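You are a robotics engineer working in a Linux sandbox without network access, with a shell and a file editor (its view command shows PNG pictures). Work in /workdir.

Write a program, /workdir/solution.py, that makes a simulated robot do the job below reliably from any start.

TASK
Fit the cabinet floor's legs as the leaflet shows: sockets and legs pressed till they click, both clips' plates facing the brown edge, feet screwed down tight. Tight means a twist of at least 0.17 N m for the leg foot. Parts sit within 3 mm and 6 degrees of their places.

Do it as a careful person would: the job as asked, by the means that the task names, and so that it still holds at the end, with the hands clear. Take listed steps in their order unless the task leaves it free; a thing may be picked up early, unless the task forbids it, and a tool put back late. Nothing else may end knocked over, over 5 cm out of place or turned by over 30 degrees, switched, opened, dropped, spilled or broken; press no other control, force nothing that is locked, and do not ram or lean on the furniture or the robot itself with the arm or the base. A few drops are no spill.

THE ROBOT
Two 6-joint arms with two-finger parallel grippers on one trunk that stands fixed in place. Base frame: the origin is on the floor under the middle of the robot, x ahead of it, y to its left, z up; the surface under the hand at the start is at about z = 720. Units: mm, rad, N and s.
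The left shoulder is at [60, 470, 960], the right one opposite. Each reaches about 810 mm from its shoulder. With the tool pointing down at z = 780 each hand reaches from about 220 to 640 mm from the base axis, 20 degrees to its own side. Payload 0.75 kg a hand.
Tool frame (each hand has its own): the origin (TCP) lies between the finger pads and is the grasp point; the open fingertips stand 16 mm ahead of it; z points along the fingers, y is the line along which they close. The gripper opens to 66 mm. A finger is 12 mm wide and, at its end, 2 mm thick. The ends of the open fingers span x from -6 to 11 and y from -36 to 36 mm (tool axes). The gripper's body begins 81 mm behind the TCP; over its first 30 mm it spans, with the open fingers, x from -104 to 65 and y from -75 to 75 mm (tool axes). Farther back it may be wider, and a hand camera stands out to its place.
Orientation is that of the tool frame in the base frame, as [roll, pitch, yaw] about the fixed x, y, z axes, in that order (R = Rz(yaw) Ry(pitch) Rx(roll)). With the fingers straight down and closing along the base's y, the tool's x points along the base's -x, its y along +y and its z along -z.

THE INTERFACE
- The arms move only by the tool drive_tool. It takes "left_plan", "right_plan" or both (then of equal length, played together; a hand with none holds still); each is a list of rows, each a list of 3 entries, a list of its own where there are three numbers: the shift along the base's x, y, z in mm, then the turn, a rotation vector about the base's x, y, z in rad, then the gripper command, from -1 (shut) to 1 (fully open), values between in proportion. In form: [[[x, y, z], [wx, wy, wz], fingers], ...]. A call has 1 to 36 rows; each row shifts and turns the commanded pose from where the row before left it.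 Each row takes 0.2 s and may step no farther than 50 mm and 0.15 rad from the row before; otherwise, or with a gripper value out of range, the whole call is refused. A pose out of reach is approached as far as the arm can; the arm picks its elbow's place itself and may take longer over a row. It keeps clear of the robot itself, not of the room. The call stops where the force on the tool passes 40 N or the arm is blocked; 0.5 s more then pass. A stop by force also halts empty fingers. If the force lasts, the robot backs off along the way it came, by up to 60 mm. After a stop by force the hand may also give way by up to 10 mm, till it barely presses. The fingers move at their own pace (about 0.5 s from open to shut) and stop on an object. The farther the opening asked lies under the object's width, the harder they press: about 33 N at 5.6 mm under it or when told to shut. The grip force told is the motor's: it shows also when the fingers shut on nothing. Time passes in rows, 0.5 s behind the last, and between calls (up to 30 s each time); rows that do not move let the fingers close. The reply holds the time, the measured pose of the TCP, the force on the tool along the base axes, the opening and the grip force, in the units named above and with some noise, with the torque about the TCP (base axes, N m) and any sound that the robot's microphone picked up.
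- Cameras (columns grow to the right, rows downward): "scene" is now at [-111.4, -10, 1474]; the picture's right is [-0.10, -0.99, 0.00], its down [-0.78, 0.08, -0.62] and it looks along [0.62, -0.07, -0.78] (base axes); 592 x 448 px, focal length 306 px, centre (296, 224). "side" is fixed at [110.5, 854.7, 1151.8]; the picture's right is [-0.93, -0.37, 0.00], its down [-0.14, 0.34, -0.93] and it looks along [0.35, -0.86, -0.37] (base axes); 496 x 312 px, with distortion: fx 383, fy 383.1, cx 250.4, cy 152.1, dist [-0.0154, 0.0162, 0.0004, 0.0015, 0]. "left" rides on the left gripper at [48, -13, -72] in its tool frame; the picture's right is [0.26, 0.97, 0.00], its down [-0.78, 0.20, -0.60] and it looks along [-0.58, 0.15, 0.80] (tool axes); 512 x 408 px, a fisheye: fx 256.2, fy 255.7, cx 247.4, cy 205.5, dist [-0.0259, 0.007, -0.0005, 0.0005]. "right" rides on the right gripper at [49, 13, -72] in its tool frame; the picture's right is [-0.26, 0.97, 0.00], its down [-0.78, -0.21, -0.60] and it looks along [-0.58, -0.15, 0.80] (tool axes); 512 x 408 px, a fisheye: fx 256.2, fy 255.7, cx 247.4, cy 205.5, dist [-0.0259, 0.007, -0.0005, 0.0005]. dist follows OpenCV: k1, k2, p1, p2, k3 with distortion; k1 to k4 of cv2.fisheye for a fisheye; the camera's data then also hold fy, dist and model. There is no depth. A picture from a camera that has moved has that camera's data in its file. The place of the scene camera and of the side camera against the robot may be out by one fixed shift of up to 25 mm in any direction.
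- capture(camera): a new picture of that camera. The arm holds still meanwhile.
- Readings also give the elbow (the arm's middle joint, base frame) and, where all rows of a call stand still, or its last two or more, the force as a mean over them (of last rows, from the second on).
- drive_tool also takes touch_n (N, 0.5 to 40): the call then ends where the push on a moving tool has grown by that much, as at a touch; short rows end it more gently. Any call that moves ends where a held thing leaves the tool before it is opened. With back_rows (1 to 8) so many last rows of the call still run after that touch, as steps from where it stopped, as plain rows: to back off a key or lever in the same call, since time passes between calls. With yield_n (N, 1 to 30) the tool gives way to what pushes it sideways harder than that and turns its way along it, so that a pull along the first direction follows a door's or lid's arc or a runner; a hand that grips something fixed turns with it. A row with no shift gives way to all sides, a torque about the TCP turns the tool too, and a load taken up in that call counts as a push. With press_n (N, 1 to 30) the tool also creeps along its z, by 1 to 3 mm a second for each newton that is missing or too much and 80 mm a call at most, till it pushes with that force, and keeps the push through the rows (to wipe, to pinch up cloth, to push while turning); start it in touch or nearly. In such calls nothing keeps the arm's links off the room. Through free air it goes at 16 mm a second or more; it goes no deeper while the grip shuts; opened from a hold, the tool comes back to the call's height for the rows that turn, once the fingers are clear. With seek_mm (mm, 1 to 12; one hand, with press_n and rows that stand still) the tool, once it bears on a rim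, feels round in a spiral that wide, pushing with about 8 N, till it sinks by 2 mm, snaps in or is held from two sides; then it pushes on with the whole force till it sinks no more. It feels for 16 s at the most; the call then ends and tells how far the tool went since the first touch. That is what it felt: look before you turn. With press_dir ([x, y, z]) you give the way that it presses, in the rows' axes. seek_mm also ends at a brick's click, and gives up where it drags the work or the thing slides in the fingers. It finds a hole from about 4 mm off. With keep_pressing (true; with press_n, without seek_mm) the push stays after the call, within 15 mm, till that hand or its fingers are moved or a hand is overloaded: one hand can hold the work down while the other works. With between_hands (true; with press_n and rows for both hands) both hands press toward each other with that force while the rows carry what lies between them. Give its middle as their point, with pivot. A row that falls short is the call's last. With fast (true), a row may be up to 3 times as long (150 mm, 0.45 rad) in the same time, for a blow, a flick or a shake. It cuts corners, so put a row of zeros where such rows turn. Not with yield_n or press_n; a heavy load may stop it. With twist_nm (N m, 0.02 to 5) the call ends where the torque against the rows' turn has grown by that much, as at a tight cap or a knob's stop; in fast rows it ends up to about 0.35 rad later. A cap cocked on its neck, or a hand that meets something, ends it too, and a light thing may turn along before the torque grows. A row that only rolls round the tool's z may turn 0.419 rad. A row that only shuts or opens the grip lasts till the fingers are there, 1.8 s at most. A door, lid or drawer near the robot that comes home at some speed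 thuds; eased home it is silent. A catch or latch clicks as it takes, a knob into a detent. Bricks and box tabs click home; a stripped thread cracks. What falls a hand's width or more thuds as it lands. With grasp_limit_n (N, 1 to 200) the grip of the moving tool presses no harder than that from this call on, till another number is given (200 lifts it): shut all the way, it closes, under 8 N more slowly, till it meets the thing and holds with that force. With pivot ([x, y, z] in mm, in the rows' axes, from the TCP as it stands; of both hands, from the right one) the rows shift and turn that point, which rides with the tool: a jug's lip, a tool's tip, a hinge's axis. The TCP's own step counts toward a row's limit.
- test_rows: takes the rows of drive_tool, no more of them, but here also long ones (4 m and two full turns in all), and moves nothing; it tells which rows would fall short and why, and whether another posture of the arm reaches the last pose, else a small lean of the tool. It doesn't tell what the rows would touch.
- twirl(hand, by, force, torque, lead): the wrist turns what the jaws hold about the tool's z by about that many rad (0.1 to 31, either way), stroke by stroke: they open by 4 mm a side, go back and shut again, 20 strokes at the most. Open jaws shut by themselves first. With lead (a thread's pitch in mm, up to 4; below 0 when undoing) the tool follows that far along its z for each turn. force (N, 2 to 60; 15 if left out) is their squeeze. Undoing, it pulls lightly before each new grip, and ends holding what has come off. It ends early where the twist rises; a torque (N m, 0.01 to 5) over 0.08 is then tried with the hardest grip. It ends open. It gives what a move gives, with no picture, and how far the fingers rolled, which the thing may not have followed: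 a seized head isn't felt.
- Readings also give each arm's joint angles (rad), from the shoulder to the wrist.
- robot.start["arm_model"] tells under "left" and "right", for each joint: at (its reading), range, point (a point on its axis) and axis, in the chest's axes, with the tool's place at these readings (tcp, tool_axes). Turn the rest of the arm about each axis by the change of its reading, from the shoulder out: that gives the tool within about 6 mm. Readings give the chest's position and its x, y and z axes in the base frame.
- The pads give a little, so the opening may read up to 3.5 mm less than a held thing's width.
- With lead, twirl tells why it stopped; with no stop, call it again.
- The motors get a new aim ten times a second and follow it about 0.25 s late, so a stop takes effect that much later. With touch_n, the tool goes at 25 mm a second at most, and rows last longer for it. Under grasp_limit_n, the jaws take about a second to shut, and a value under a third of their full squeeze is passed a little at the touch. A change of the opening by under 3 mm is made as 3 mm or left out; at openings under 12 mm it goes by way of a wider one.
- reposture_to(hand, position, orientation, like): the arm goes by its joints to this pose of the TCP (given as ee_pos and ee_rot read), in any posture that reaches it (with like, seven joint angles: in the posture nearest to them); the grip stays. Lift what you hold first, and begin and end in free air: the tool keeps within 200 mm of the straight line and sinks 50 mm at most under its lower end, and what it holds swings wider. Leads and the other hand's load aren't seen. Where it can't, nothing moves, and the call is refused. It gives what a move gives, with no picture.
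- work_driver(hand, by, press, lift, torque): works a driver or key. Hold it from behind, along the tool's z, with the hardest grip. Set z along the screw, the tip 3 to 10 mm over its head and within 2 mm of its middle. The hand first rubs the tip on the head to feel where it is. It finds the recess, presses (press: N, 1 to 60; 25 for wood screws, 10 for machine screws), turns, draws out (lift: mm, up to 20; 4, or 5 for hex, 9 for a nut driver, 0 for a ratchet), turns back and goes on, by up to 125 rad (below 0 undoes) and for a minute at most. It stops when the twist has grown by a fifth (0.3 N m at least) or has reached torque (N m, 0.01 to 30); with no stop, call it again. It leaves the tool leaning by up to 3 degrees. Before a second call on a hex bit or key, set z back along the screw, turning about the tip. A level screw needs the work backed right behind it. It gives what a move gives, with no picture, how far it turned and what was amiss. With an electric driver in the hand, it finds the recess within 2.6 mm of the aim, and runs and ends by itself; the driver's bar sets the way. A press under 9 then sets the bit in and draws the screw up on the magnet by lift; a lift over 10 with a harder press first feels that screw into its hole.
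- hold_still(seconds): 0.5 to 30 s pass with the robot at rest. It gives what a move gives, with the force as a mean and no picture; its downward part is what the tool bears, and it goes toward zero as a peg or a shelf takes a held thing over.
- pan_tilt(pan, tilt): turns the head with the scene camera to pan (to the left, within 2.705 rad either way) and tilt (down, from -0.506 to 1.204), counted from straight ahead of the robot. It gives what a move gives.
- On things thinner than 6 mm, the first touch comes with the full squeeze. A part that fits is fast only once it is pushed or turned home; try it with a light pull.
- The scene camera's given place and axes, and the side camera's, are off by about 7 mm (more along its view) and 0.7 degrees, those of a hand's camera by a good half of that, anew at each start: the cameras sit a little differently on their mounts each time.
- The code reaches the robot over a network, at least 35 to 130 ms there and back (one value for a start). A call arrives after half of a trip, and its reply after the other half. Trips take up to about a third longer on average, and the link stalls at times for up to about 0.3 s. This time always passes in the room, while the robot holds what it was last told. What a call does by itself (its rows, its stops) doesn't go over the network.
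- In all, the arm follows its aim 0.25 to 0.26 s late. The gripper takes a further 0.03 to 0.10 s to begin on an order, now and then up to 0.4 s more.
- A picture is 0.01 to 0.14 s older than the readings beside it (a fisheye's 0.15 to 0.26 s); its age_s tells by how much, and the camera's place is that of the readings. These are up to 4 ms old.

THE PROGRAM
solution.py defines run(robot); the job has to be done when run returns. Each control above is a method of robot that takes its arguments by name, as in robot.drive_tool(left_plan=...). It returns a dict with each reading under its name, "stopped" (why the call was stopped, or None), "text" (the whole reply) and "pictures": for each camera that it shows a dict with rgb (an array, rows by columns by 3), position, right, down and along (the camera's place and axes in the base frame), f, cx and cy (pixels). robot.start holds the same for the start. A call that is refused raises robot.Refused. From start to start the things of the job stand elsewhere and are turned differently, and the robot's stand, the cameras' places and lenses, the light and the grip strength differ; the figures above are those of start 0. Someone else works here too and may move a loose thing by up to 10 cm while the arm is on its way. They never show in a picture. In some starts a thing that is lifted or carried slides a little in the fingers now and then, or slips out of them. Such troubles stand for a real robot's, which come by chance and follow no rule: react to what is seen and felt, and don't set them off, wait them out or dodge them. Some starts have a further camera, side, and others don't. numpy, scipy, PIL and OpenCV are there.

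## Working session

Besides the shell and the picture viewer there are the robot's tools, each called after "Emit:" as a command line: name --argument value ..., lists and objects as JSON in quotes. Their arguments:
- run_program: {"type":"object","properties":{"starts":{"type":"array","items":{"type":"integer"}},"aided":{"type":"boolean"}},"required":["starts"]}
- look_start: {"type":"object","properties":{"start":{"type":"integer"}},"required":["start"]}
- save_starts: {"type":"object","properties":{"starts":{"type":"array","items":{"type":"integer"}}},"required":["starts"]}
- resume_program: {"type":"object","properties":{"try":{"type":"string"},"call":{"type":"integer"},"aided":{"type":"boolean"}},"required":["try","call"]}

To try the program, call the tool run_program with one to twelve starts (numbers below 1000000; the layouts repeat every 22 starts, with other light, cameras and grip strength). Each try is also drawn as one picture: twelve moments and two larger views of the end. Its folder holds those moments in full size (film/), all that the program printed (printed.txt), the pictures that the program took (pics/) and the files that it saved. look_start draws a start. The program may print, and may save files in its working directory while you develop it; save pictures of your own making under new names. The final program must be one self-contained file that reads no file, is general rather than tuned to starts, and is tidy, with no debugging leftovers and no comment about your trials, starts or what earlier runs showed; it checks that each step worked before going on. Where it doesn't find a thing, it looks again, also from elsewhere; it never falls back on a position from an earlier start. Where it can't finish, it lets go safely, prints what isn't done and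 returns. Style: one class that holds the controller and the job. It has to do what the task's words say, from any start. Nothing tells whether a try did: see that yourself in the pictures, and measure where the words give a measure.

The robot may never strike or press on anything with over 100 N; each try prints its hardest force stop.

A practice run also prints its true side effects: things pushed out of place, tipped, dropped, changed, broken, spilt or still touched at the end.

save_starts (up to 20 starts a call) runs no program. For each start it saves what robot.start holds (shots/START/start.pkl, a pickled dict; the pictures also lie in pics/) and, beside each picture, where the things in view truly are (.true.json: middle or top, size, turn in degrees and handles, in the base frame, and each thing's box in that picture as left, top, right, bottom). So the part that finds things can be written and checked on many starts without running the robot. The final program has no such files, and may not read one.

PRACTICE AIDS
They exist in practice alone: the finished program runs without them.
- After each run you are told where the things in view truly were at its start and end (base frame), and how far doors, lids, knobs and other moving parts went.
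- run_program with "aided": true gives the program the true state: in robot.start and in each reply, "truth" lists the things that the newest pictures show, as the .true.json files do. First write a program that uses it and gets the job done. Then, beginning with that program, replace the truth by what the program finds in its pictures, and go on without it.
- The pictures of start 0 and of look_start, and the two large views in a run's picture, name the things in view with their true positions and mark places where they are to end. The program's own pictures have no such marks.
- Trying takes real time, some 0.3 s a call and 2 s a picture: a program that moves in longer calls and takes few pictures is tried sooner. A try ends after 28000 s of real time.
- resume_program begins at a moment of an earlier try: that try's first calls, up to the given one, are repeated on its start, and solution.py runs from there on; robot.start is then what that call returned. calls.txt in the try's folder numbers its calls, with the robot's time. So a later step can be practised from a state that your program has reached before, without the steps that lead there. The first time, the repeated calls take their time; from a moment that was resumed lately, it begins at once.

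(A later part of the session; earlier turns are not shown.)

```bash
        return None

    def press_home(self, arm, goal):
        """Presses the held part down, harder and harder, till it clicks."""
        self.follow(arm, self.line(arm, shifted(goal, min(self.height_over(arm, goal), 5) * Z), 3))
        for force in (6, 11, 16, 21, 26, 30, 34):
            reply = self.push(arm, goal, force)
            clicked = 'snap' in (reply.get('heard') or '')
            if clicked or reply['stopped'] or self.height_over(arm, goal) < -5:
                break
        self.push(arm, goal, 0)
        return clicked

    def slide_down(self, arm, goal):
        """Slides the held clip down its leg till it is on the socket."""
        for height in (38, 26, 14, 5, 0.5):
            self.follow(arm, self.line(arm, shifted(goal, height * Z), 3))
            if self.height_over(arm, goal) > height + 6:
                return False
        return True

    def inspect(self, place):
        """Takes a picture of a fitted part, and returns how it is off its place, in the floor's axes, or None."""
        view = self.look(place.arm)
        expected = self.locate_floor(view) @ place.local
        fit = fit_pose([view], place.kind, expected, [2, 2, 4, 3 * DEG, 3 * DEG, 6 * DEG], (10, 6, 4, 3, 2, 2))
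        return difference(inverse(expected) @ fit.T, pose()) if fit.score > 0.3 else None

    def fit_held(self, place):
        """Fits the part in the hand to its place. Returns False if the part has to be taken anew."""
        arm, kind = place.arm, place.kind
        if kind is SOCKET and not arm.held.known and not self.find_pegs(arm):
            return False
        route = self.plan_fitting(arm.held, place)
        goal = route and self.insert(place, inverse(self.floor @ place.local) @ route.goal)
        if goal is None:
            return False
        if kind is FOOT:
            place.filled = True
            return True
        home = self.slide_down(arm, goal) if kind is CLIP else self.press_home(arm, goal)
        if not home:
            self.follow(arm, self.line(arm, shifted(goal, (kind.entry + 20) * Z), 3))
            return False
        place.filled = place.done = True
        self.let_go(arm, arm.held.width + 13, 70 if kind is CLIP else STAND_OFF)
        self.inspect(place)
        return True

    # ------------------------------------------------------------ screwing

    def sweep(self, place, hold):
        """The headings of the foot between which a hold can turn it clockwise in one stroke."""
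        arm, middle = place.arm, self.floor @ place.local
        radial = heading_of(middle[:3, 3] - arm.shoulder) - heading_of(middle[:, 0]) - heading_of(hold[:, 1]) + np.pi / 2
        angles = radial + np.arange(90, -91, -5) * DEG
        poses = np.array([middle @ spun(angle) @ hold for angle in angles])
        place.filled = False
        fine = (self.room(self.obstacles(), poses, FULL_OPENING) > 2) & (self.strain(arm, poses) < 1.5)
        fine &= self.strain(arm, shifted(poses, FOOT.entry * Z)) < 1.5
        place.filled = True
        runs = np.split(np.arange(len(angles)), np.flatnonzero(np.diff(fine)) + 1)
        run = max((run for run in runs if fine[run[0]]), key=len, default=None)
        return None if run is None else (angles[run[0]], angles[run[-1]])

    def orbit(self, arm, foot, hold, start, end, sink=0., step=0.1, **options):
        """Takes the tool round the foot's axis."""
        count = int(abs(end - start) / step) + 1
        poses = [foot @ pose(-sink * share * Z) @ spun(start + (end - start) * share) @ hold
                 for share in np.arange(1, count + 1) / count]
        return self.follow(arm, self.posture(arm, np.array(poses)), **options)

    def screw_down(self, place):
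        """Turns a foot that stands in its leg, stroke by stroke, till it is down and tight."""
        arm, height = place.arm, FOOT.entry - 4
        options = [(self.sweep(place, grasp(8, 0, lean * DEG)), lean) for lean in range(0, 46, 5)]
        (first, last), lean = max(((ends, lean) for ends, lean in options if ends),
                                  key=lambda option: option[0][0] - option[0][1] - 1.5 * option[1] * DEG)
        hold, floor, stops = grasp(8, 0, lean * DEG), self.floor, 0

        def foot():
            return floor @ place.local @ pose(height * Z)

        def heading():
            return first + wrap(heading_of((inverse(foot()) @ self.tool(arm))[:, 1]) - np.pi / 2 - first + 1.5) - 1.5

        self.let_go(arm, FULL_OPENING, 35)
        self.travel(arm, foot() @ spun(first) @ hold @ pose(-35 * Z), 1)
        self.glide(arm, foot() @ spun(first) @ hold, 2)
        for stroke in range(int(7 * 2 * np.pi / (first - last))):
            if stroke % 2 == 0 or stops:
                floor, height = self.sight_foot(place, height)
            self.settle(arm, foot() @ spun(first) @ hold, 1., 3)
            self.set_fingers(arm, 0, grasp_limit_n=20)
            if abs(arm.opening - 48.5) > 3:
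                raise RuntimeError('the foot is not where it should be')
            sink = min(PITCH * (first - last) / (2 * np.pi), height + 0.5)
            reply = self.orbit(arm, foot(), hold, first, last, sink, 0.1 if height > 2.5 else 0.05, twist_nm=TIGHT)
            reached = heading()
            height = max(height - PITCH * (first - reached) / (2 * np.pi), 0)
            stops = 0 if not reply['stopped'] else stops + 1 if first - reached < 25 * DEG else 1
            self.set_fingers(arm, 62)
            if stops >= 2:
                break
            self.orbit(arm, foot(), hold, reached, first, rest=2)
        self.let_go(arm, FULL_OPENING, 45)
        place.done = stops >= 2 and self.sight_foot(place, height)[1] < 3

    def sight_foot(self, place, height):
        """Takes a picture, and returns the floor's pose and how far the foot still is above its seat."""
        view, seat = self.look(place.arm), place.local
        place.local = shifted(seat, height * Z)
        floor = self.locate_floor(view)
        fit = fit_pose([view], FOOT, floor @ place.local, [1, 1, 4, DEG, DEG, DEG], (8, 5, 3, 2, 2))
        place.local = seat
        return floor, max((inverse(floor @ seat) @ fit.T)[2, 3], 0) if fit.score > 0.4 else height

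    # ------------------------------------------------------------ the job

    def advance(self, place):
        """Takes one step toward filling a place. Returns False if no way is left."""
        kind = place.kind
        holder = next((arm for arm in self.arms if arm.held), None)
        if place.filled:
            self.screw_down(place)
        elif holder:
            if not (holder is place.arm and self.fit_held(place)):
                route = self.plan_put(holder, holder.held, place)
                if route is None:
                    return False
                self.put_down(route)
        else:
            self.clear_doubts()
            if self.shortfall([kind]):
                self.search([kind])
            route = self.plan_next(place)
            if route is None:
                return False
            if kind is LEG and route.part.known < SURE:
                route.part.looks = getattr(route.part, 'looks', 0) + 1
                self.examine(route.part, route.part.looks - 1)
            else:
                self.pick(route)
        return True

    def recover(self):
        """Brings the hands into the open after a setback."""
        for arm in self.arms:
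            if not arm.parked:
                if not arm.held:
                    self.set_fingers(arm, FULL_OPENING)
                self.glide(arm, shifted(self.tool(arm), 45 * Z))

    def set_up(self):
        for arm in self.arms:
            self.park(arm)
        if not self.find_floor():
            return False
        for arm in self.arms:
            self.park(self.other(arm))
            if not self.calibrate(arm):
                return False
        self.search(thorough=True)
        return True

    def fill(self, place):
        for _ in range(24):
            try:
                if not self.advance(place):
                    return False
            except RuntimeError as setback:
                print(f'Setback: {setback}.')
                self.recover()
            if place.done:
                return True
        return False

    def run(self):
        if self.set_up():
            all(self.fill(place) for place in self.places if not place.done)
        for arm in self.arms:
            self.park(arm)
        left = [place.kind.name for place in self.places if not place.done]
        print('Not done: ' + ', '.join(left) if left else 'All parts are fitted.')
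E
python3 - <<'E'
p='/workdir/src/a_geom.py'; s=open(p).read()
s=s.replace("from types import","import heapq\nfrom itertools import product\nfrom types import").replace("DEG = np.pi / 180\n","DEG = np.pi / 180\nFLIP = np.diag([1., -1, -1, 1])\n")
open(p,'w').write(s)
p='/workdir/src/d_control.py'; s=open(p).read()
s=s.replace("        sight = arm.mount[:3, :3] @ unit([0, -0.37, 1])\n","        sight = arm.mount[:3, :3] @ SIGHT\n").replace("HOME = ","SIGHT = unit([0, -0.37, 1])\nHOME = ")
s=s.replace("0.3 * abs(heading - headings[0])","0.3 * abs(wrap(heading - headings[0]))")
s=s.replace('''    def sight_floor(self, view, rough):
        """The floor's pose as this picture shows it."""
        shape = floor_shape([(place.kind, place.local) for place in self.places if place.filled])
''','''    def assembly(self):
        return floor_shape([(place.kind, place.local) for place in self.places if place.filled])

    def sight_floor(self, view, rough):
        """The floor's pose as this picture shows it."""
        shape = self.assembly()
''')
open(p,'w').write(s)
p='/workdir/src/c_parts.py'; s=open(p).read()
s+='''

def sight_pegs(view, T):
    """How far a socket seen side on is spun from the pose T, how doubtful that is and whether the pegs show clearly."""
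    bare = Record(**{**vars(SOCKET), 'solids': SOCKET.solids[:2]})
    spread = [4, 4, 4, 2 * DEG, 2 * DEG, 2 * DEG]
    body = max((fit_pose([view], bare, shifted(T, T[:3, 2] * along), spread, (12, 8, 5, 3, 2, 2), T) for along in (-4, 0, 4)),
               key=lambda fit: fit.score).T
    covariance = np.diag([0.5] * 3 + [DEG] * 3) ** 2
    covariance[3:, 3:] += np.outer(body[:3, 2], body[:3, 2]) * (10 * DEG) ** 2
    fits = []
    for spin in range(0, 180, 12):
        fit = fit_pose([view], SOCKET, body @ spun(spin * DEG), covariance, (5, 3, 2, 2))
        on_pegs = (apply(inverse(fit.T), fit.edges.points)[:, 2] < -7.5) & fit.edges.bounding
        fit.merit, fit.spin = (fit.agrees[on_pegs] - 0.4).sum(), wrap(heading_of((inverse(T) @ fit.T)[:, 0]), np.pi)
        fits.append(fit)
    best = max(fits, key=lambda fit: fit.merit)
    rival = max((fit.merit for fit in fits if abs(wrap(fit.spin - best.spin, np.pi)) > 8 * DEG), default=0)
    doubt = np.sqrt(body[:3, 2] @ np.linalg.inv(best.information + np.linalg.inv(covariance))[3:, 3:] @ body[:3, 2])
    return Record(spin=best.spin, doubt=doubt, clear=best.merit > max(rival + 1, 3), merit=best.merit, rival=rival, fit=best)
'''
open(p,'w').write(s)
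E
cat > dev/xtra.py <<'E'

import sys,functools
VIEWS=[]; REAL=time.time()
def D(v): return np.asarray(v)*[1,1,1,57.3,57.3,57.3]
def pdesc(J,p):
    T=inverse(J.floor)@p.T
    return '%s(%.0f %.0f %.0f t%.0f h%.0f q%.1f k%.1f)'%(p.kind.name,*T[:3,3],angle_between(T[:3,2],Z)/DEG,heading_of(T[:,2] if abs(T[2,2])<.99 else T[:,0])/DEG,getattr(p,'quality',0),p.known)
def rdesc(J,r):
    if r is None: return None
    G=r.grasp; W=r.goal@G
    return '%s cost %.1f %s lean %.0f%s op %.0f -> goal %s tilt %.0f tool head %.0f lean %.0f'%(r.arm.name,r.cost,'held' if r.part is r.arm.held else pdesc(J,r.part),angle_between(G[:3,2],-Z)/DEG,'' if G[2,0]<=1e-6 else 'hi',r.opening,np.round(apply(inverse(J.floor),r.goal[:3,3])),angle_between(r.goal[:3,2],Z)/DEG,heading_of(W[:,1])/DEG-90,angle_between(W[:3,2],-Z)/DEG)
def flat(o):
    if isinstance(o,Record):
        if any(o is k for k in KINDS): return ('K',o.name)
        return ('R',{k:flat(v) for k,v in vars(o).items()})
    if isinstance(o,list): return [flat(v) for v in o]
    return o
def unflat(o):
    if isinstance(o,tuple) and len(o)==2 and isinstance(o[0],str):
        return [k for k in KINDS if k.name==o[1]][0] if o[0]=='K' else Record(**{k:unflat(v) for k,v in o[1].items()})
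    if isinstance(o,list): return [unflat(v) for v in o]
    return o
_fit=fit_pose; LAST=[None]
def fit_pose(*a,**k): LAST[0]=_fit(*a,**k); return LAST[0]
_pegs=sight_pegs
def sight_pegs(view,T):
    p=_pegs(view,T); say('  pegs spin %.1f doubt %.1f merit %.1f rival %.1f score %.2f'%(p.spin/DEG,p.doubt/DEG,p.merit,p.rival,p.fit.score),p.clear,np.round(p.fit.T[:3,3]-T[:3,3],1)); note(('socket',p.fit.T),('prior',T)); return p
def note(*things):
    if VIEWS: VIEWS[-1][6].extend(things)
class Exp(LegFitter):
    depth=0
    def dump(s):
        pickle.dump(dict(floor=s.floor,leaflet=flat(s.leaflet),arms=flat(s.arms),places=[(p.filled,p.done) for p in s.places],loose=flat(s.loose),last_seen=s.last_seen),open('state%d.pkl'%(len(LOG)-1),'wb'))
        save(); pickle.dump((VIEWS,s.floor),open('views.pkl','wb'))
    def restore(s,d):
        s.floor=d['floor']; s.leaflet=unflat(d['leaflet']); s.loose=unflat(d['loose']); s.last_seen=d['last_seen']
        for a,v in zip(s.arms,unflat(d['arms'])): vars(a).update(vars(v))
        for p,f in zip(s.places,d['places']): p.filled,p.done=f
        s.take_in(s.robot.start)
    def look(s,arm):
        v=LegFitter.look(s,arm); f=sys._getframe(1); names=[]
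        while f and len(names)<2:
            if f.f_code.co_name not in names: names.append(f.f_code.co_name)
            f=f.f_back
        VIEWS.append((len(LOG)-1,arm.name,v.tool,v.T,arm.opening,'/'.join(names),[])); return v
    def set_up(s):
        if 'STATE' in globals(): s.restore(STATE); return True
        ok=LegFitter.set_up(s); say('setup',ok,s.floor[:3,3],' '.join(pdesc(s,p) for p in s.loose)); return ok
    def advance(s,pl):
        s.dump(); say('== %s %d  real %.0f'%(pl.kind.name,pl.hole,time.time()-REAL),'held' if any(a.held for a in s.arms) else '')
        try: return LegFitter.advance(s,pl)
        except RuntimeError as e: say('SETBACK',e); raise
    def drive(s,arm,rows,**k):
        o=LegFitter.drive(s,arm,rows,**k)
        if o['stopped'] and 'torque grew' not in o['stopped'] or o.get('heard') not in (None,'snap'): say('  !!',arm.name,o['stopped'],o.get('heard'),arm.force)
        return o
    def take_stock(s,arm):
        old=[(p,p.T,p.kind) for p in s.loose]; v=LegFitter.take_stock(s,arm)
        ch=['-'+pdesc(s,p) for p,T,k in old if not s.is_loose(p)]+['+'+pdesc(s,p) for p in s.loose if not any(p is o[0] for o in old)]+['~'+pdesc(s,p) for p,T,k in old if s.is_loose(p) and (p.kind is not k or norm(p.T[:3,3]-T[:3,3])>6 or abs(p.T[:3,2]@T[:3,2])<.97)]
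        note(*[(p.kind.name,p.T) for p in s.loose])
        if ch and hasattr(s,'began'): say('  stock',' '.join(ch))
        return v
    def examine(s,part,attempt): say('  examine',pdesc(s,part),attempt); LegFitter.examine(s,part,attempt); say('  ->',pdesc(s,part))
    def search(s,*a,**k): say('  search'); LegFitter.search(s,*a,**k); say('  searched short',s.shortfall())
    def plan_next(s,pl):
        s.began=1; t=time.time(); r=LegFitter.plan_next(s,pl); say('  next %.1fs'%(time.time()-t),rdesc(s,r)); return r
    def put_down(s,r): say('  put',rdesc(s,r)); LegFitter.put_down(s,r)
    def pick(s,r):
        T=r.part.T; ok=LegFitter.pick(s,r); say('  pick',ok,'score %.2f'%LAST[0].score,D(difference(r.part.T,T)),r.arm.opening); return ok
    def check_hold(s,arm):
        T=arm.held.T; v=LegFitter.check_hold(s,arm); f=_fit([Record(**{**vars(LegFitter.look.last),'T':arm.mount})],arm.held.kind,arm.held.T,[.01]*3+[1e-4]*3,(2,)) if 0 else LAST[0]
        say('  hold %.2f'%f.score,D(difference(arm.held.T,T))); note((arm.held.kind.name,v.tool@arm.held.T)); return v
    def locate_floor(s,v):
        F=s.floor; T=LegFitter.locate_floor(s,v); f=LAST[0]; c=v.tool[:3,3]*[1,1,0]+[0,0,750]
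        say('  floor %.2f %d'%(f.score,f.count),apply(T@inverse(F),c)-c,rotvec(T@inverse(F))/DEG,'MOVED' if s.floor is not F else ''); note(('floor',T)); return T
    def insert(s,pl,spin):
        W=s.floor@pl.local@spin@inverse(pl.arm.held.T); say('  insert head %.0f lean %.0f strain %.1f'%(heading_of(W[:,1])/DEG-90,angle_between(W[:3,2],-Z)/DEG,s.strain(pl.arm,W)))
        g=LegFitter.insert(s,pl,spin); say('  inserted',None if g is None else '%.1f'%(pl.kind.entry-s.height_over(pl.arm,g))); return g
    def settle(s,arm,goal,within=.8,tries=5):
        n=len(LOG); e=LegFitter.settle(s,arm,goal,within,tries)
        if within<.8: say('  settle %.1f in %d'%(e,len(LOG)-n))
        return e
    def push(s,arm,goal,force):
        o=LegFitter.push(s,arm,goal,force); d=(s.tool(arm)@arm.held.T-goal@arm.held.T)[:3,3]; say('  push',force,d,'F',arm.force,o.get('heard') or ''); return o
    def inspect(s,pl):
        d=LegFitter.inspect(s,pl); say('  inspect %.2f'%LAST[0].score,None if d is None else D(d)); note((pl.kind.name,LAST[0].T)); return d
    def orbit(s,arm,foot,hold,a,b,*x,**k):
        o=LegFitter.orbit(s,arm,foot,hold,a,b,*x,**k)
        if 'twist_nm' in k:
            C=s.tool(arm)@inverse(hold); say('  stroke %.0f of %.0f lean %.0f'%(wrap(a-heading_of((inverse(foot)@C)[:,0])-1.5)/DEG+1.5/DEG,(a-b)/DEG,angle_between(hold[:3,2],-Z)/DEG),C[:3,3]-foot[:3,3],'F',arm.force,'Mz',o[arm.name+'_wrist_torque'][2],'op',arm.opening,'STOP' if o['stopped'] else '')
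        return o
    def sight_foot(s,pl,h):
        F,g=LegFitter.sight_foot(s,pl,h); say('  foot %.2f height %.1f (expected %.1f)'%(LAST[0].score,g,h),(inverse(F@pl.local)@LAST[0].T)[:2,3]); note(('foot',LAST[0].T)); return F,g
def run(robot):
    r=Proxy(robot); J=Exp(r)
    try: main(r,J)
    except Exception: traceback.print_exc(); say('CRASH',traceback.format_exc()[-600:])
    finally: J.dump()
E
cat > dev/full.py <<'E'
def main(r,J):
    J.run()
E
sed -i 's/for i,h,tool,T,op,tag in V:/for i,h,tool,T,op,tag,*notes in V:/; s/v.truth=L\[i\]\[2\].get(.truth.,\[\])/v.truth=L[i][2].get("truth",[]); v.notes=notes[0] if notes else []/' dev/lib.py
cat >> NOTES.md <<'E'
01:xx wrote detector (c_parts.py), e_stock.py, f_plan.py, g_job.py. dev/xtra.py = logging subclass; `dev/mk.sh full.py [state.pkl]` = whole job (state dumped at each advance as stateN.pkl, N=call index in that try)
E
dev/mk.sh full.py; wc -l solution.py
```

```text
1750 solution.py
```

```bash
cd /workdir && ls -la src dev && wc -l src/*.py
```

```text
dev:
total 184
drwxr-xr-x  2 agent agent 4096 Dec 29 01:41 .
drwxr-xr-x 10 agent agent 4096 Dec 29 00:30 ..
-rw-r--r--  1 agent agent 1362 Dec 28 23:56 cal1.py
-rw-r--r--  1 agent agent 1467 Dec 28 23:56 cal2.py
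-rw-r--r--  1 agent agent  433 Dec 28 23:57 cal3.py
-rw-r--r--  1 agent agent 2582 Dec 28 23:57 cal4.py
-rw-r--r--  1 agent agent 1044 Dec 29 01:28 d1.py
-rw-r--r--  1 agent agent  478 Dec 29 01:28 d2.py
-rw-r--r--  1 agent agent  951 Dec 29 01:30 d3.py
-rw-r--r--  1 agent agent 2423 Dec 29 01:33 d4.py
-rw-r--r--  1 agent agent 1960 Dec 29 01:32 d5.py
-rw-r--r--  1 agent agent 1733 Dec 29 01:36 d6.py
-rw-r--r--  1 agent agent 1157 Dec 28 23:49 e1.py
-rw-r--r--  1 agent agent 1299 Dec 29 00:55 e10.py
-rw-r--r--  1 agent agent 1138 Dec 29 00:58 e11.py
-rw-r--r--  1 agent agent 1643 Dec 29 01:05 e12.py
-rw-r--r--  1 agent agent  458 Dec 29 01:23 e13.py
-rw-r--r--  1 agent agent 1494 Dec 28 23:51 e2.py
-rw-r--r--  1 agent agent 1629 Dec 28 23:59 e3.py
-rw-r--r--  1 agent agent 2106 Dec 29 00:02 e4.py
-rw-r--r--  1 agent agent 2792 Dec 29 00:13 e5.py
-rw-r--r--  1 agent agent  974 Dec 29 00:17 e6.py
-rw-r--r--  1 agent agent 1500 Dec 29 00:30 e7.py
-rw-r--r--  1 agent agent 1411 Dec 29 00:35 e8.py
-rw-r--r--  1 agent agent  502 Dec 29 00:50 e9.py
-rw-r--r--  1 agent agent 2685 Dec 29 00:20 fing.py
-rw-r--r--  1 agent agent 1270 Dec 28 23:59 fr1.py
-rw-r--r--  1 agent agent  788 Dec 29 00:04 fr2.py
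-rw-r--r--  1 agent agent 1253 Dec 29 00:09 fr3.py
-rw-r--r--  1 agent agent   27 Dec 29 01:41 full.py
-rw-r--r--  1 agent agent 3068 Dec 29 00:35 geo.py
-rw-r--r--  1 agent agent  990 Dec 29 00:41 geo2.py
-rw-r--r--  1 agent agent  817 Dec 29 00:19 gshape.py
-rw-r--r--  1 agent agent 2540 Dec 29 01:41 lib.py
-rwxr-xr-x  1 agent agent  264 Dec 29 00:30 mk.sh
-rw-r--r--  1 agent agent  852 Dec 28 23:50 mont.py
-rw-r--r--  1 agent agent 1161 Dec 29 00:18 plot.py
-rw-r--r--  1 agent agent 1853 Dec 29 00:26 t1.py
-rw-r--r--  1 agent agent 2253 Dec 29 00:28 t2.py
-rw-r--r--  1 agent agent 1855 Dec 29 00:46 t3.py
-rw-r--r--  1 agent agent  696 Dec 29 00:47 t4.py
-rw-r--r--  1 agent agent 1045 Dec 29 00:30 wrap.py
-rw-r--r--  1 agent agent 3122 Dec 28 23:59 xbase.py
-rw-r--r--  1 agent agent 6811 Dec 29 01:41 xtra.py
-rw-r--r--  1 agent agent 3934 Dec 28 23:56 xvis.py

src:
total 108
drwxr-xr-x  2 agent agent  4096 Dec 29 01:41 .
drwxr-xr-x 10 agent agent  4096 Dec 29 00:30 ..
-rw-r--r--  1 agent agent  5246 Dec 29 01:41 a_geom.py
-rw-r--r--  1 agent agent 15839 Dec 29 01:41 b_vision.py
-rw-r--r--  1 agent agent 16736 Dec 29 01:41 c_parts.py
-rw-r--r--  1 agent agent 17350 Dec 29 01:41 d_control.py
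-rw-r--r--  1 agent agent  5117 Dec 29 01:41 e_stock.py
-rw-r--r--  1 agent agent  7716 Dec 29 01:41 f_plan.py
-rw-r--r--  1 agent agent 17699 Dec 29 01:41 g_job.py
  156 src/a_geom.py
  303 src/b_vision.py
  289 src/c_parts.py
  316 src/d_control.py
   93 src/e_stock.py
  116 src/f_plan.py
  354 src/g_job.py
 1627 total
```

```bash
cd /workdir && cat src/a_geom.py src/b_vision.py
```

```text
"""Fits a cabinet floor's legs: four sockets, four legs, two toe-kick clips and four feet.

Poses are 4 x 4 matrices in the base frame, lengths are in mm. A part's own frame has its z along
the part's axis, pointing up when the part is fitted.
"""
import heapq
from itertools import product
from types import SimpleNamespace as Record

import cv2
import numpy as np
from scipy.optimize import least_squares
from scipy.spatial.transform import Rotation

X, Y, Z = np.eye(3)
DEG = np.pi / 180
FLIP = np.diag([1., -1, -1, 1])


# ---------------------------------------------------------------- geometry

def unit(v):
    v = np.asarray(v, float)
    return v / (np.linalg.norm(v, axis=-1, keepdims=True) + 1e-12)


def norm(v):
    return np.linalg.norm(v, axis=-1)


def wrap(angle, period=2 * np.pi):
    return (angle + period / 2) % period - period / 2


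def turn(vector):
    return cv2.Rodrigues(np.array(vector, float))[0]


def rotvec(matrix):
    return Rotation.from_matrix(matrix[:3, :3]).as_rotvec()


def angle_between(a, b):
    return np.arccos(np.clip(unit(a) @ unit(b), -1, 1))


def swing(a, b):
    """The least rotation that takes direction a to direction b."""
    return turn(unit(np.cross(a, b) + 1e-9 * X) * angle_between(a, b))


def pose(position=(0, 0, 0), axes=np.eye(3)):
    T = np.eye(4)
    T[:3, :3], T[:3, 3] = axes, position
    return T


def inverse(T):
    return pose(-T[:3, 3] @ T[:3, :3], T[:3, :3].T)


def apply(T, points):
    return np.asarray(points, float) @ T[:3, :3].T + T[:3, 3]


def shifted(T, by):
    return pose(by) @ T


def spun(angle):
    return pose(axes=turn(angle * Z))


def nudged(T, step):
    """T shifted by step[:3] and turned about its own origin by step[3:], in the outer axes."""
    return pose(T[:3, 3] + step[:3], turn(step[3:]) @ T[:3, :3])


def difference(A, B):
    """The step that nudges B to A."""
    return np.r_[A[:3, 3] - B[:3, 3], rotvec(A[:3, :3] @ B[:3, :3].T)]


def heading_of(v):
    return np.arctan2(v[..., 1], v[..., 0])


def pointing(heading, lean):
    """Tool axes with the fingers leaning from straight down toward a heading, the camera below."""
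    return turn(heading * Z) @ turn(-lean * Y) @ np.diag([-1., 1, -1])


# ---------------------------------------------------------------- the arms

UPPER_ARM, FOREARM, HAND = np.array([60., 0, 300]), 300., 199.7
JOINT_LOW = np.array([-3.05, -1.815, 0.035, -3.05, -1.83, -3.05])
JOINT_HIGH = np.array([3.05, 1.22, 3.107, 3.05, 2.2, 3.05])
PLAY = np.array([0.14, 0.68, 0.32, 0.1, 0.2, 0.12]) * DEG
STIFFNESS = np.array([80., 300, 280, 42, 105, 40]) * 1e3
FLANGE = np.array([[0, 0, 1.], [0, 1, 0], [-1, 0, 0]])


def chain(shoulder, q):
    """The tool's pose, and a point on each joint's axis with its direction."""
    waist = turn(q[0] * Z)
    upper = waist @ turn(q[1] * Y)
    fore = upper @ turn((q[2] - np.pi / 2) * Y)
    rolled = fore @ turn(q[3] * X)
    hand = rolled @ turn(q[4] * Y) @ turn(q[5] * X)
    elbow = shoulder + upper @ UPPER_ARM
    wrist = elbow + fore[:, 0] * FOREARM
    points = np.array([shoulder, shoulder, elbow, wrist, wrist, wrist])
    axes = np.array([Z, upper[:, 1], upper[:, 1], fore[:, 0], rolled[:, 1], hand[:, 0]])
    return pose(wrist + hand[:, 0] * HAND, hand @ FLANGE), points, axes


def forward(shoulder, q):
    return chain(shoulder, q)[0]


def wrist_span(shoulder, T):
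    return T[..., :3, 3] - HAND * T[..., :3, 2] - shoulder


def solve(shoulder, T):
    """Joint angles, elbow up and wrist bent down, for a tool pose or an array of them."""
    wrist, upper = wrist_span(shoulder, T), norm(UPPER_ARM)
    span = np.clip(norm(wrist), 50, upper + FOREARM - 1e-6)
    crank = np.arctan2(UPPER_ARM[0], UPPER_ARM[2])
    at_shoulder = np.arccos((upper ** 2 + span ** 2 - FOREARM ** 2) / (2 * upper * span))
    at_elbow = np.arccos((upper ** 2 + FOREARM ** 2 - span ** 2) / (2 * upper * FOREARM))
    q0 = heading_of(wrist)
    q1 = np.arctan2(norm(wrist[..., :2]), wrist[..., 2]) - at_shoulder - crank
    q2 = np.pi - at_elbow + crank
    along = np.stack([np.cos(q0) * np.sin(q1 + q2), np.sin(q0) * np.sin(q1 + q2), np.cos(q1 + q2)], -1)
    sideways = np.stack([-np.sin(q0), np.cos(q0), 0 * q0], -1)
    M = np.stack([along, sideways, np.cross(along, sideways)], -2) @ T[..., :3, :3] @ FLANGE.T
    return np.stack([q0, q1, q2, np.arctan2(M[..., 1, 0], -M[..., 2, 0]), np.arccos(np.clip(M[..., 0, 0], -1, 1)),
                     np.arctan2(M[..., 0, 1], M[..., 0, 2])], -1)


def droop(shoulder, q):
    """How far the arm's weight bends each joint beyond its command."""
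    T, points, _ = chain(shoulder, q)
    outward = np.array([np.cos(q[0]), np.sin(q[0]), 0])
    elbow, wrist, hand = (np.array([points[2], points[3], points[3] + 85 * T[:3, 2]]) - shoulder) @ outward
    about_shoulder = 9.81 * (0.4 * elbow + 0.35 * (elbow + wrist) + 0.8 * hand)
    about_elbow = 9.81 * (0.35 * (wrist - elbow) + 0.8 * (hand - elbow))
    return np.array([0, about_shoulder / 370e3, about_elbow / 420e3, 0, 0, 0])


def bend(shoulder, q, force, at):
    """How far the commands must lead the joints for the tool to exert a force at a point."""
    _, points, axes = chain(shoulder, q)
    return (np.cross(at - points, force) * axes).sum(1) / STIFFNESS


# ---------------------------------------------------------------- shapes

def tube(radius, low, high, bore=0., at=(0, 0), gap=0.):
    """A round solid along z; gap is half the angle of a slot that opens toward +x."""
    return Record(radius=radius, low=low, high=high, bore=bore, centre=np.array([*at, 0.]), gap=gap)


def block(low, high):
    return Record(radius=0, low=np.array(low, float), high=np.array(high, float))


def first_hit(solids, origin, rays):
    """The distance along each ray to the solids, inf where it misses them."""
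    nearest = np.full(len(rays), np.inf)
    rays = np.where(np.abs(rays) < 1e-9, 1e-9, rays)
    for s in solids:
        if not s.radius:
            a, b = (s.low + 0.05 - origin) / rays, (s.high - 0.05 - origin) / rays
            enter, leave = np.minimum(a, b).max(1), np.maximum(a, b).min(1)
        else:
            o, d = (origin - s.centre)[..., :2], rays[:, :2]
            square = (d * d).sum(1)
            middle = -(d * o).sum(1) / square
            miss = (o * o).sum(-1) / square - middle ** 2
            half = np.sqrt(np.maximum((s.radius - 0.05) ** 2 / square - miss, 0))
            a, b = (s.low + 0.05 - origin[..., 2]) / rays[:, 2], (s.high - 0.05 - origin[..., 2]) / rays[:, 2]
            enter, leave = np.maximum(middle - half, np.minimum(a, b)), np.minimum(middle + half, np.maximum(a, b))
            if s.bore:
                half = np.sqrt(np.maximum((s.bore + 0.05) ** 2 / square - miss, 0))
                for _ in range(2):
                    at = o + d * enter[:, None]
                    in_slot = at[:, 0] > np.cos(s.gap) * norm(at)
                    through = (np.abs(np.maximum(enter, 0) - middle) < half) | (in_slot & (enter < middle - half))
                    enter = np.where(through, middle + half + 1e-6, np.where(in_slot, np.inf, enter))
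                    enter = np.minimum(enter, 1e6)
        nearest = np.where((enter < leave) & (enter > 0), np.minimum(nearest, enter), nearest)
    return nearest


def edge_points(solids, eye, spacing):
    """Points and tangents along all edges of the solids, with the round sides' limbs from the eye."""
    points, tangents = [], []

    def line(a, b):
        n = max(1, round(norm(b - a) / spacing))
        points.append(a + np.outer((np.arange(n) + 0.5) / n, b - a))
        tangents.append(np.tile(unit(b - a), (n, 1)))

    for s in solids:
        if not s.radius:
            for corner in np.ndindex(2, 2, 2):
                start = np.where(corner, s.high, s.low)
                for axis in np.flatnonzero(np.array(corner) == 0):
                    line(start, np.where(np.arange(3) == axis, s.high, start))
            continue
        for radius in filter(None, (s.radius, s.bore)):
            n = max(10, round(2 * (np.pi - s.gap) * radius / spacing))
            a = s.gap + (np.arange(n) + 0.5) / n * 2 * (np.pi - s.gap)
            for z in (s.low, s.high):
                points.append(s.centre + np.c_[radius * np.cos(a), radius * np.sin(a), np.full(n, z)])
                tangents.append(np.c_[-np.sin(a), np.cos(a), np.zeros(n)])
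            offset = (eye - s.centre)[:2]
            angles = [s.gap, -s.gap] if s.gap else []
            if norm(offset) > radius and (radius == s.radius or s.gap):
                limbs = wrap(heading_of(offset) + np.array([1, -1]) * np.arccos(radius / norm(offset)))
                angles += list(limbs[np.abs(limbs) > s.gap])
            for a in angles:
                foot = s.centre + radius * np.array([np.cos(a), np.sin(a), 0])
                line(foot + s.low * Z, foot + s.high * Z)
    return np.concatenate(points), np.concatenate(tangents)


def outline(shape, eye):
    """The edges seen from the eye: points, directions across them, and tints.

    Where an edge bounds the shape, the direction points away from it and the tint is the mix of colours
    that rises that way. Inner edges have no tint.
    """
    points, tangents = edge_points(shape.solids, eye, shape.spacing)
    rays = unit(points - eye)
    seen = first_hit(shape.solids, eye, rays) > norm(points - eye) - 0.8
    points, across = points[seen], unit(np.cross(tangents[seen], rays[seen]))
    plus, minus = (np.isinf(first_hit(shape.solids, eye, unit(points + 0.5 * s * across - eye))) for s in (1, -1))
    across[minus] *= -1
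    return points, across, np.outer(plus != minus, shape.tint)


# ---------------------------------------------------------------- pictures

def make_view(picture):
    axes = Rotation.from_matrix(np.column_stack([picture[k] for k in ('right', 'down', 'along')])).as_matrix()
    rgb = cv2.GaussianBlur(np.asarray(picture['rgb'], np.float32), (0, 0), 0.6)
    view = Record(rgb=rgb, T=pose(picture['position'], axes), fisheye=picture.get('model') == 'fisheye',
                  focal=np.array([picture['f'], picture.get('fy', picture['f'])]),
                  centre=np.array([picture['cx'], picture['cy']]), dist=picture.get('dist', [0, 0, 0, 0]),
                  clear=np.zeros(rgb.shape[:2], np.uint8))
    view.clear[3:-3, 3:-3] = 1
    if view.fisheye:
        rows, columns = np.indices(view.clear.shape)
        view.clear[np.hypot(columns - view.centre[0], rows - view.centre[1]) > 1.03 * view.focal[0]] = 0
    return view


def lens_gain(view, angle):
    return 1 + sum(k * angle ** (2 * i + 2) for i, k in enumerate(view.dist[:4]))


def project(view, points):
    local = (points - view.T[:3, 3]) @ view.T[:3, :3]
    off_axis = norm(local[..., :2]) + 1e-9
    if view.fisheye:
        angle = np.minimum(np.arctan2(off_axis, local[..., 2]), 1.5)
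        radius = angle * lens_gain(view, angle)
    else:
        radius = off_axis / np.maximum(local[..., 2], 1e-3)
    return local[..., :2] * (radius / off_axis)[..., None] * view.focal + view.centre


def rays_through(view, pixels):
    plane = (np.asarray(pixels, float) - view.centre) / view.focal
    radius = norm(plane) + 1e-9
    angle = radius if view.fisheye else np.arctan(radius)
    for _ in range(5 * view.fisheye):
        angle = radius / lens_gain(view, angle)
    local = np.concatenate([plane * (np.sin(angle) / radius)[..., None], np.cos(angle)[..., None]], -1)
    return local @ view.T[:3, :3].T


def on_level(view, pixels, z):
    rays = rays_through(view, pixels)
    return view.T[:3, 3] + rays * ((z - view.T[2, 3]) / np.minimum(rays[..., 2], -1e-3))[..., None]


def sample(image, pixels, method=cv2.INTER_LINEAR):
    grid = np.asarray(pixels, np.float32)
    if not grid.size:
        return np.zeros(grid.shape[:-1] + image.shape[2:], image.dtype)
    values = cv2.remap(image, grid.reshape(len(grid), -1, 2), None, method)
    return values.reshape(grid.shape[:-1] + image.shape[2:])


def is_clear(view, pixels):
    return sample(view.clear, pixels, cv2.INTER_NEAREST) > 0


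def find_edges(view, points, across, tints, reach):
    """Searches across each expected edge. Returns what the pose fit needs of those in plain view."""
    pixels = project(view, points)
    slopes = np.stack([(project(view, points + 0.1 * axis) - pixels) * 10 for axis in np.eye(3)], -1)
    along = np.einsum('nij,nj->ni', slopes, np.cross(across, unit(points - view.T[:3, 3])))
    normals = unit(along[:, ::-1] * [1, -1])
    normals *= np.sign(np.einsum('ni,nij,nj->n', normals, slopes, across))[:, None]
    shown = is_clear(view, pixels + 2 * normals) & is_clear(view, pixels - 2 * normals)
    points, pixels, slopes, normals, tints = (a[shown] for a in (points, pixels, slopes, normals, tints))
    bounding = tints.any(1)
    steps = np.arange(-reach - 1.5, reach + 1.6, 0.5)
    places = pixels[:, None] + steps[:, None] * normals[:, None]
    profile = sample(view.rgb, places)
    change = profile[:, 4:] - profile[:, :-4]
    rise = np.where(bounding[:, None], np.einsum('nsc,nc->ns', change, tints), np.abs(change.mean(2)))
    before, here, after, steps = rise[:, :-2], rise[:, 1:-1], rise[:, 2:], steps[3:-3]
    strength = np.maximum(here - 2, 0) / (np.abs(here) + np.where(bounding, 18, 8)[:, None])
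    strength *= (here >= before) & (here > after) & is_clear(view, places[:, 3:-3])
    best = np.arange(len(points)), (strength * np.exp(-0.7 * (steps / reach) ** 2)).argmax(1)
    curve = np.minimum(before[best] - 2 * here[best] + after[best], -1e-3)
    offsets = steps[best[1]] + 0.25 * np.clip((before[best] - after[best]) / curve, -1, 1)
    return Record(points=points, pixels=pixels, normals=normals, offsets=offsets, strength=strength[best],
                  bounding=bounding, slopes=np.einsum('ni,nij->nj', normals, slopes))


def fit_pose(views, shape, start, spread, reaches=(8, 5, 3, 2, 2), expected=None):
    """Refines a shape's pose by its edges in the views.

    spread says how far the pose may lie from the expected one: six deviations, or a covariance.
    The result holds the pose, its information matrix and the share of the edges that was found.
    """
    expected = start if expected is None else expected
    prior = np.diag(np.asarray(spread, float) ** -2) if np.ndim(spread) == 1 else np.linalg.inv(spread)
    T = start
    for reach in reaches:
        found = []
        for view in views:
            points, across, tints = shape.outline(shape, apply(inverse(T), view.T[:3, 3]))
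            found.append(find_edges(view, apply(T, points), across @ T[:3, :3].T, tints, reach))
        e = Record(**{key: np.concatenate([vars(f)[key] for f in found]) for key in vars(found[0])})
        jacobian = np.c_[e.slopes, np.cross(e.points - T[:3, 3], e.slopes)]
        trust = np.where(e.bounding, 1, 0.4)
        step, drift = np.zeros(6), difference(T, expected)
        for scale in np.linspace(reach, max(0.25 * reach, 0.5), 5):
            misfit = e.offsets - jacobian @ step
            weights = trust * e.strength / (1 + (misfit / scale) ** 2) ** 2 / max(scale, 0.7) ** 2
            information = jacobian.T @ (jacobian * weights[:, None])
            step = np.linalg.solve(information + prior, jacobian.T @ (weights * e.offsets) - prior @ drift)
        T = nudged(T, step)
    agrees = np.minimum(2 * e.strength, 1) * np.exp(-0.5 * (e.offsets - jacobian @ step) ** 2)
    return Record(T=T, information=information, edges=e, agrees=agrees, count=len(agrees),
                  score=(trust * agrees).sum() / (trust.sum() + 3))


# ---------------------------------------------------------------- the floor and the fingers

FLOOR_HALF, FLOOR_THICKNESS, BROWN_EDGE = np.array([112.25, 190.]), 18., 9.5
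HOLES = np.array([[x, y, 0] for x in (-68.35, 67.95) for y in (139.65, -139.65)])
PEG_OFFSET, HOLE_RADIUS = 16., 4.8
WHITE_TINT = (0.4, 0, -1.2)


def floor_outline(shape, eye):
    """The edges of the floor's white face, its holes and the parts fitted to it; the brown edge is toward -x."""
    points, tangents = edge_points([block([*-FLOOR_HALF, 0], [*FLOOR_HALF, 1e-3])], eye, 5)
    keep = (points[:, 2] == 0) & (tangents[:, 2] < 0.5)
    points, tangents = points[keep], tangents[keep]
    outward = np.abs(tangents[:, [1, 0, 2]]) * np.sign(points)
    white_side_shows = (((eye - points) * outward).sum(1) > 0) & (outward[:, 0] >= 0)
    points[white_side_shows, 2] = -FLOOR_THICKNESS
    a = np.arange(14) * np.pi / 7
    ring = np.c_[np.cos(a), np.sin(a), 0 * a]
    holes = [hole + side * PEG_OFFSET * Y + HOLE_RADIUS * ring for hole in HOLES for side in (1, -1)]
    points, outward = np.concatenate([points] + holes), np.concatenate([outward] + [-ring] * len(holes))
    across = unit(np.cross(np.cross(outward, Z), points - eye))
    across *= np.sign((across * outward).sum(1) + 1e-9)[:, None]
    pieces = [(points, across, np.tile(WHITE_TINT, (len(points), 1)))]
    for kind, T in shape.fitted:
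        points, across, tints = outline(kind, apply(inverse(T), eye))
        keep = tints.any(1) & (apply(T, points)[:, 2] > -0.5)
        keep[::2] &= norm(T[:3, 3] - eye) < 170
        pieces.append((apply(T, points[keep]), across[keep] @ T[:3, :3].T, tints[keep]))
    points, across, tints = (np.concatenate(a) for a in zip(*pieces))
    seen = np.ones(len(points), bool)
    for kind, T in shape.fitted:
        seen &= first_hit(kind.solids, apply(inverse(T), eye), unit(points - eye) @ T[:3, :3]) > norm(points - eye) - 1
    return points[seen], across[seen], tints[seen]


def floor_shape(fitted=()):
    return Record(outline=floor_outline, fitted=fitted)


def finger_outline(shape, eye):
    """The straight edges of both fingertips, in the tool's frame."""
    points, across = [], []
    for side in (1, -1):
        y, mirror = shape.opening / 2, np.array([1, side, 1])
        for a, b, outward, n in (((-0.9, y, 15.5), (8.9, y, 15.5), Z, 5),
                                 ((-0.9, y, 15.5), (-17.3, y + 4.6, -29.5), -X - Y, 16),
                                 ((8.9, y + 2.1, 15.5), (15.9, y + 17.3, -19.5), X + Y, 16)):
            a, b = a * mirror, b * mirror
            line = a + np.outer(np.linspace(0.12, 0.88, n), b - a)
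            normal = unit(np.cross(b - a, line - eye))
            points.append(line)
            across.append(normal * np.sign(normal @ (outward * mirror))[:, None])
    points = np.concatenate(points)
    return points, np.concatenate(across), np.tile((0.5, 0.5, 0), (len(points), 1))


def finger_hulls(opening, side):
    """Convex pieces that hide what one finger hides from the hand's camera, in the tool's frame."""
    tip = [(-1.4, -0.3, 16), (9.4, -0.3, 16), (9.4, 2.5, 16), (-1.4, 2.5, 16)]
    waist = [(-14.5, 3.3, -20), (16.4, -0.3, -20), (16.4, 18, -20)]
    root = [(-36, 9, -80), (22, -0.3, -80), (22, 30, -80)]
    boss = [(x, y, z) for y in (8, 33) for x, z in ((12, -23), (21, -30), (24, -40), (24, -80))]
    return [(np.array(piece) + opening / 2 * Y) * [1, side, 1] for piece in (tip + waist, waist + root, boss)]


def hide(view, corners):
    """Marks the picture of a convex body as not to be used."""
    between = corners[:, None, None] + np.linspace(0, 0.5, 4)[:, None] * (corners[None] - corners[:, None])[:, :, None]
    hull = cv2.convexHull(np.round(project(view, between.reshape(-1, 3))).astype(np.int32))
    cv2.fillConvexPoly(view.clear, hull, 0)


def whiteness(view):
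    """A map that is high on the floor's white face, whatever the camera's colour cast."""
    blueness = np.log((view.rgb[..., 2] + 8) / (view.rgb[..., 0] + 8))
    bright = view.rgb[..., 2] / np.percentile(view.rgb[..., 2][view.clear > 0], 97)
    white = np.median(blueness[(bright > 0.85) & (view.clear > 0)])
    return (np.clip(1.6 - (white - blueness) / 0.13, 0, 1) * np.clip(bright / 0.2 - 1.5, 0, 1)).astype(np.float32)


def white_of(view, floor):
    """The camera's colour cast, as the logarithm of the colour that it gives the floor's white face."""
    pixels = project(view, apply(floor, np.c_[np.argwhere(np.ones((11, 19))) * 20 - [100, 180], np.zeros(209)]))
    tones = np.log(sample(view.rgb, pixels[is_clear(view, pixels)]) + 8)
    return np.median(tones - tones[:, 1:2], 0)


def search_floor(view, around, extent, angles):
    """The floor's rough pose: where a white rectangle of its size best matches the picture."""
    cell, border = 4., 5
    half = np.round(FLOOR_HALF / cell).astype(int)
    template = np.pad(np.ones(2 * half + 1, np.float32), border, constant_values=-3)
    cells = half + border + int(extent / cell)
    grid = np.pad(np.moveaxis(np.indices(2 * cells + 1), 0, -1) - cells, ((0, 0), (0, 0), (0, 1))) * cell
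    white, best = (2 * whiteness(view) - 1) * view.clear, (-np.inf, None)
    for angle in angles:
        frame = around @ spun(angle)
        match = cv2.matchTemplate(sample(white, project(view, apply(frame, grid))), template, cv2.TM_CCORR)
        at = np.array(np.unravel_index(match.argmax(), match.shape))
        if match.max() > best[0]:
            best = match.max(), frame @ pose(grid[tuple(at + half + border)])
    return best[1]
```

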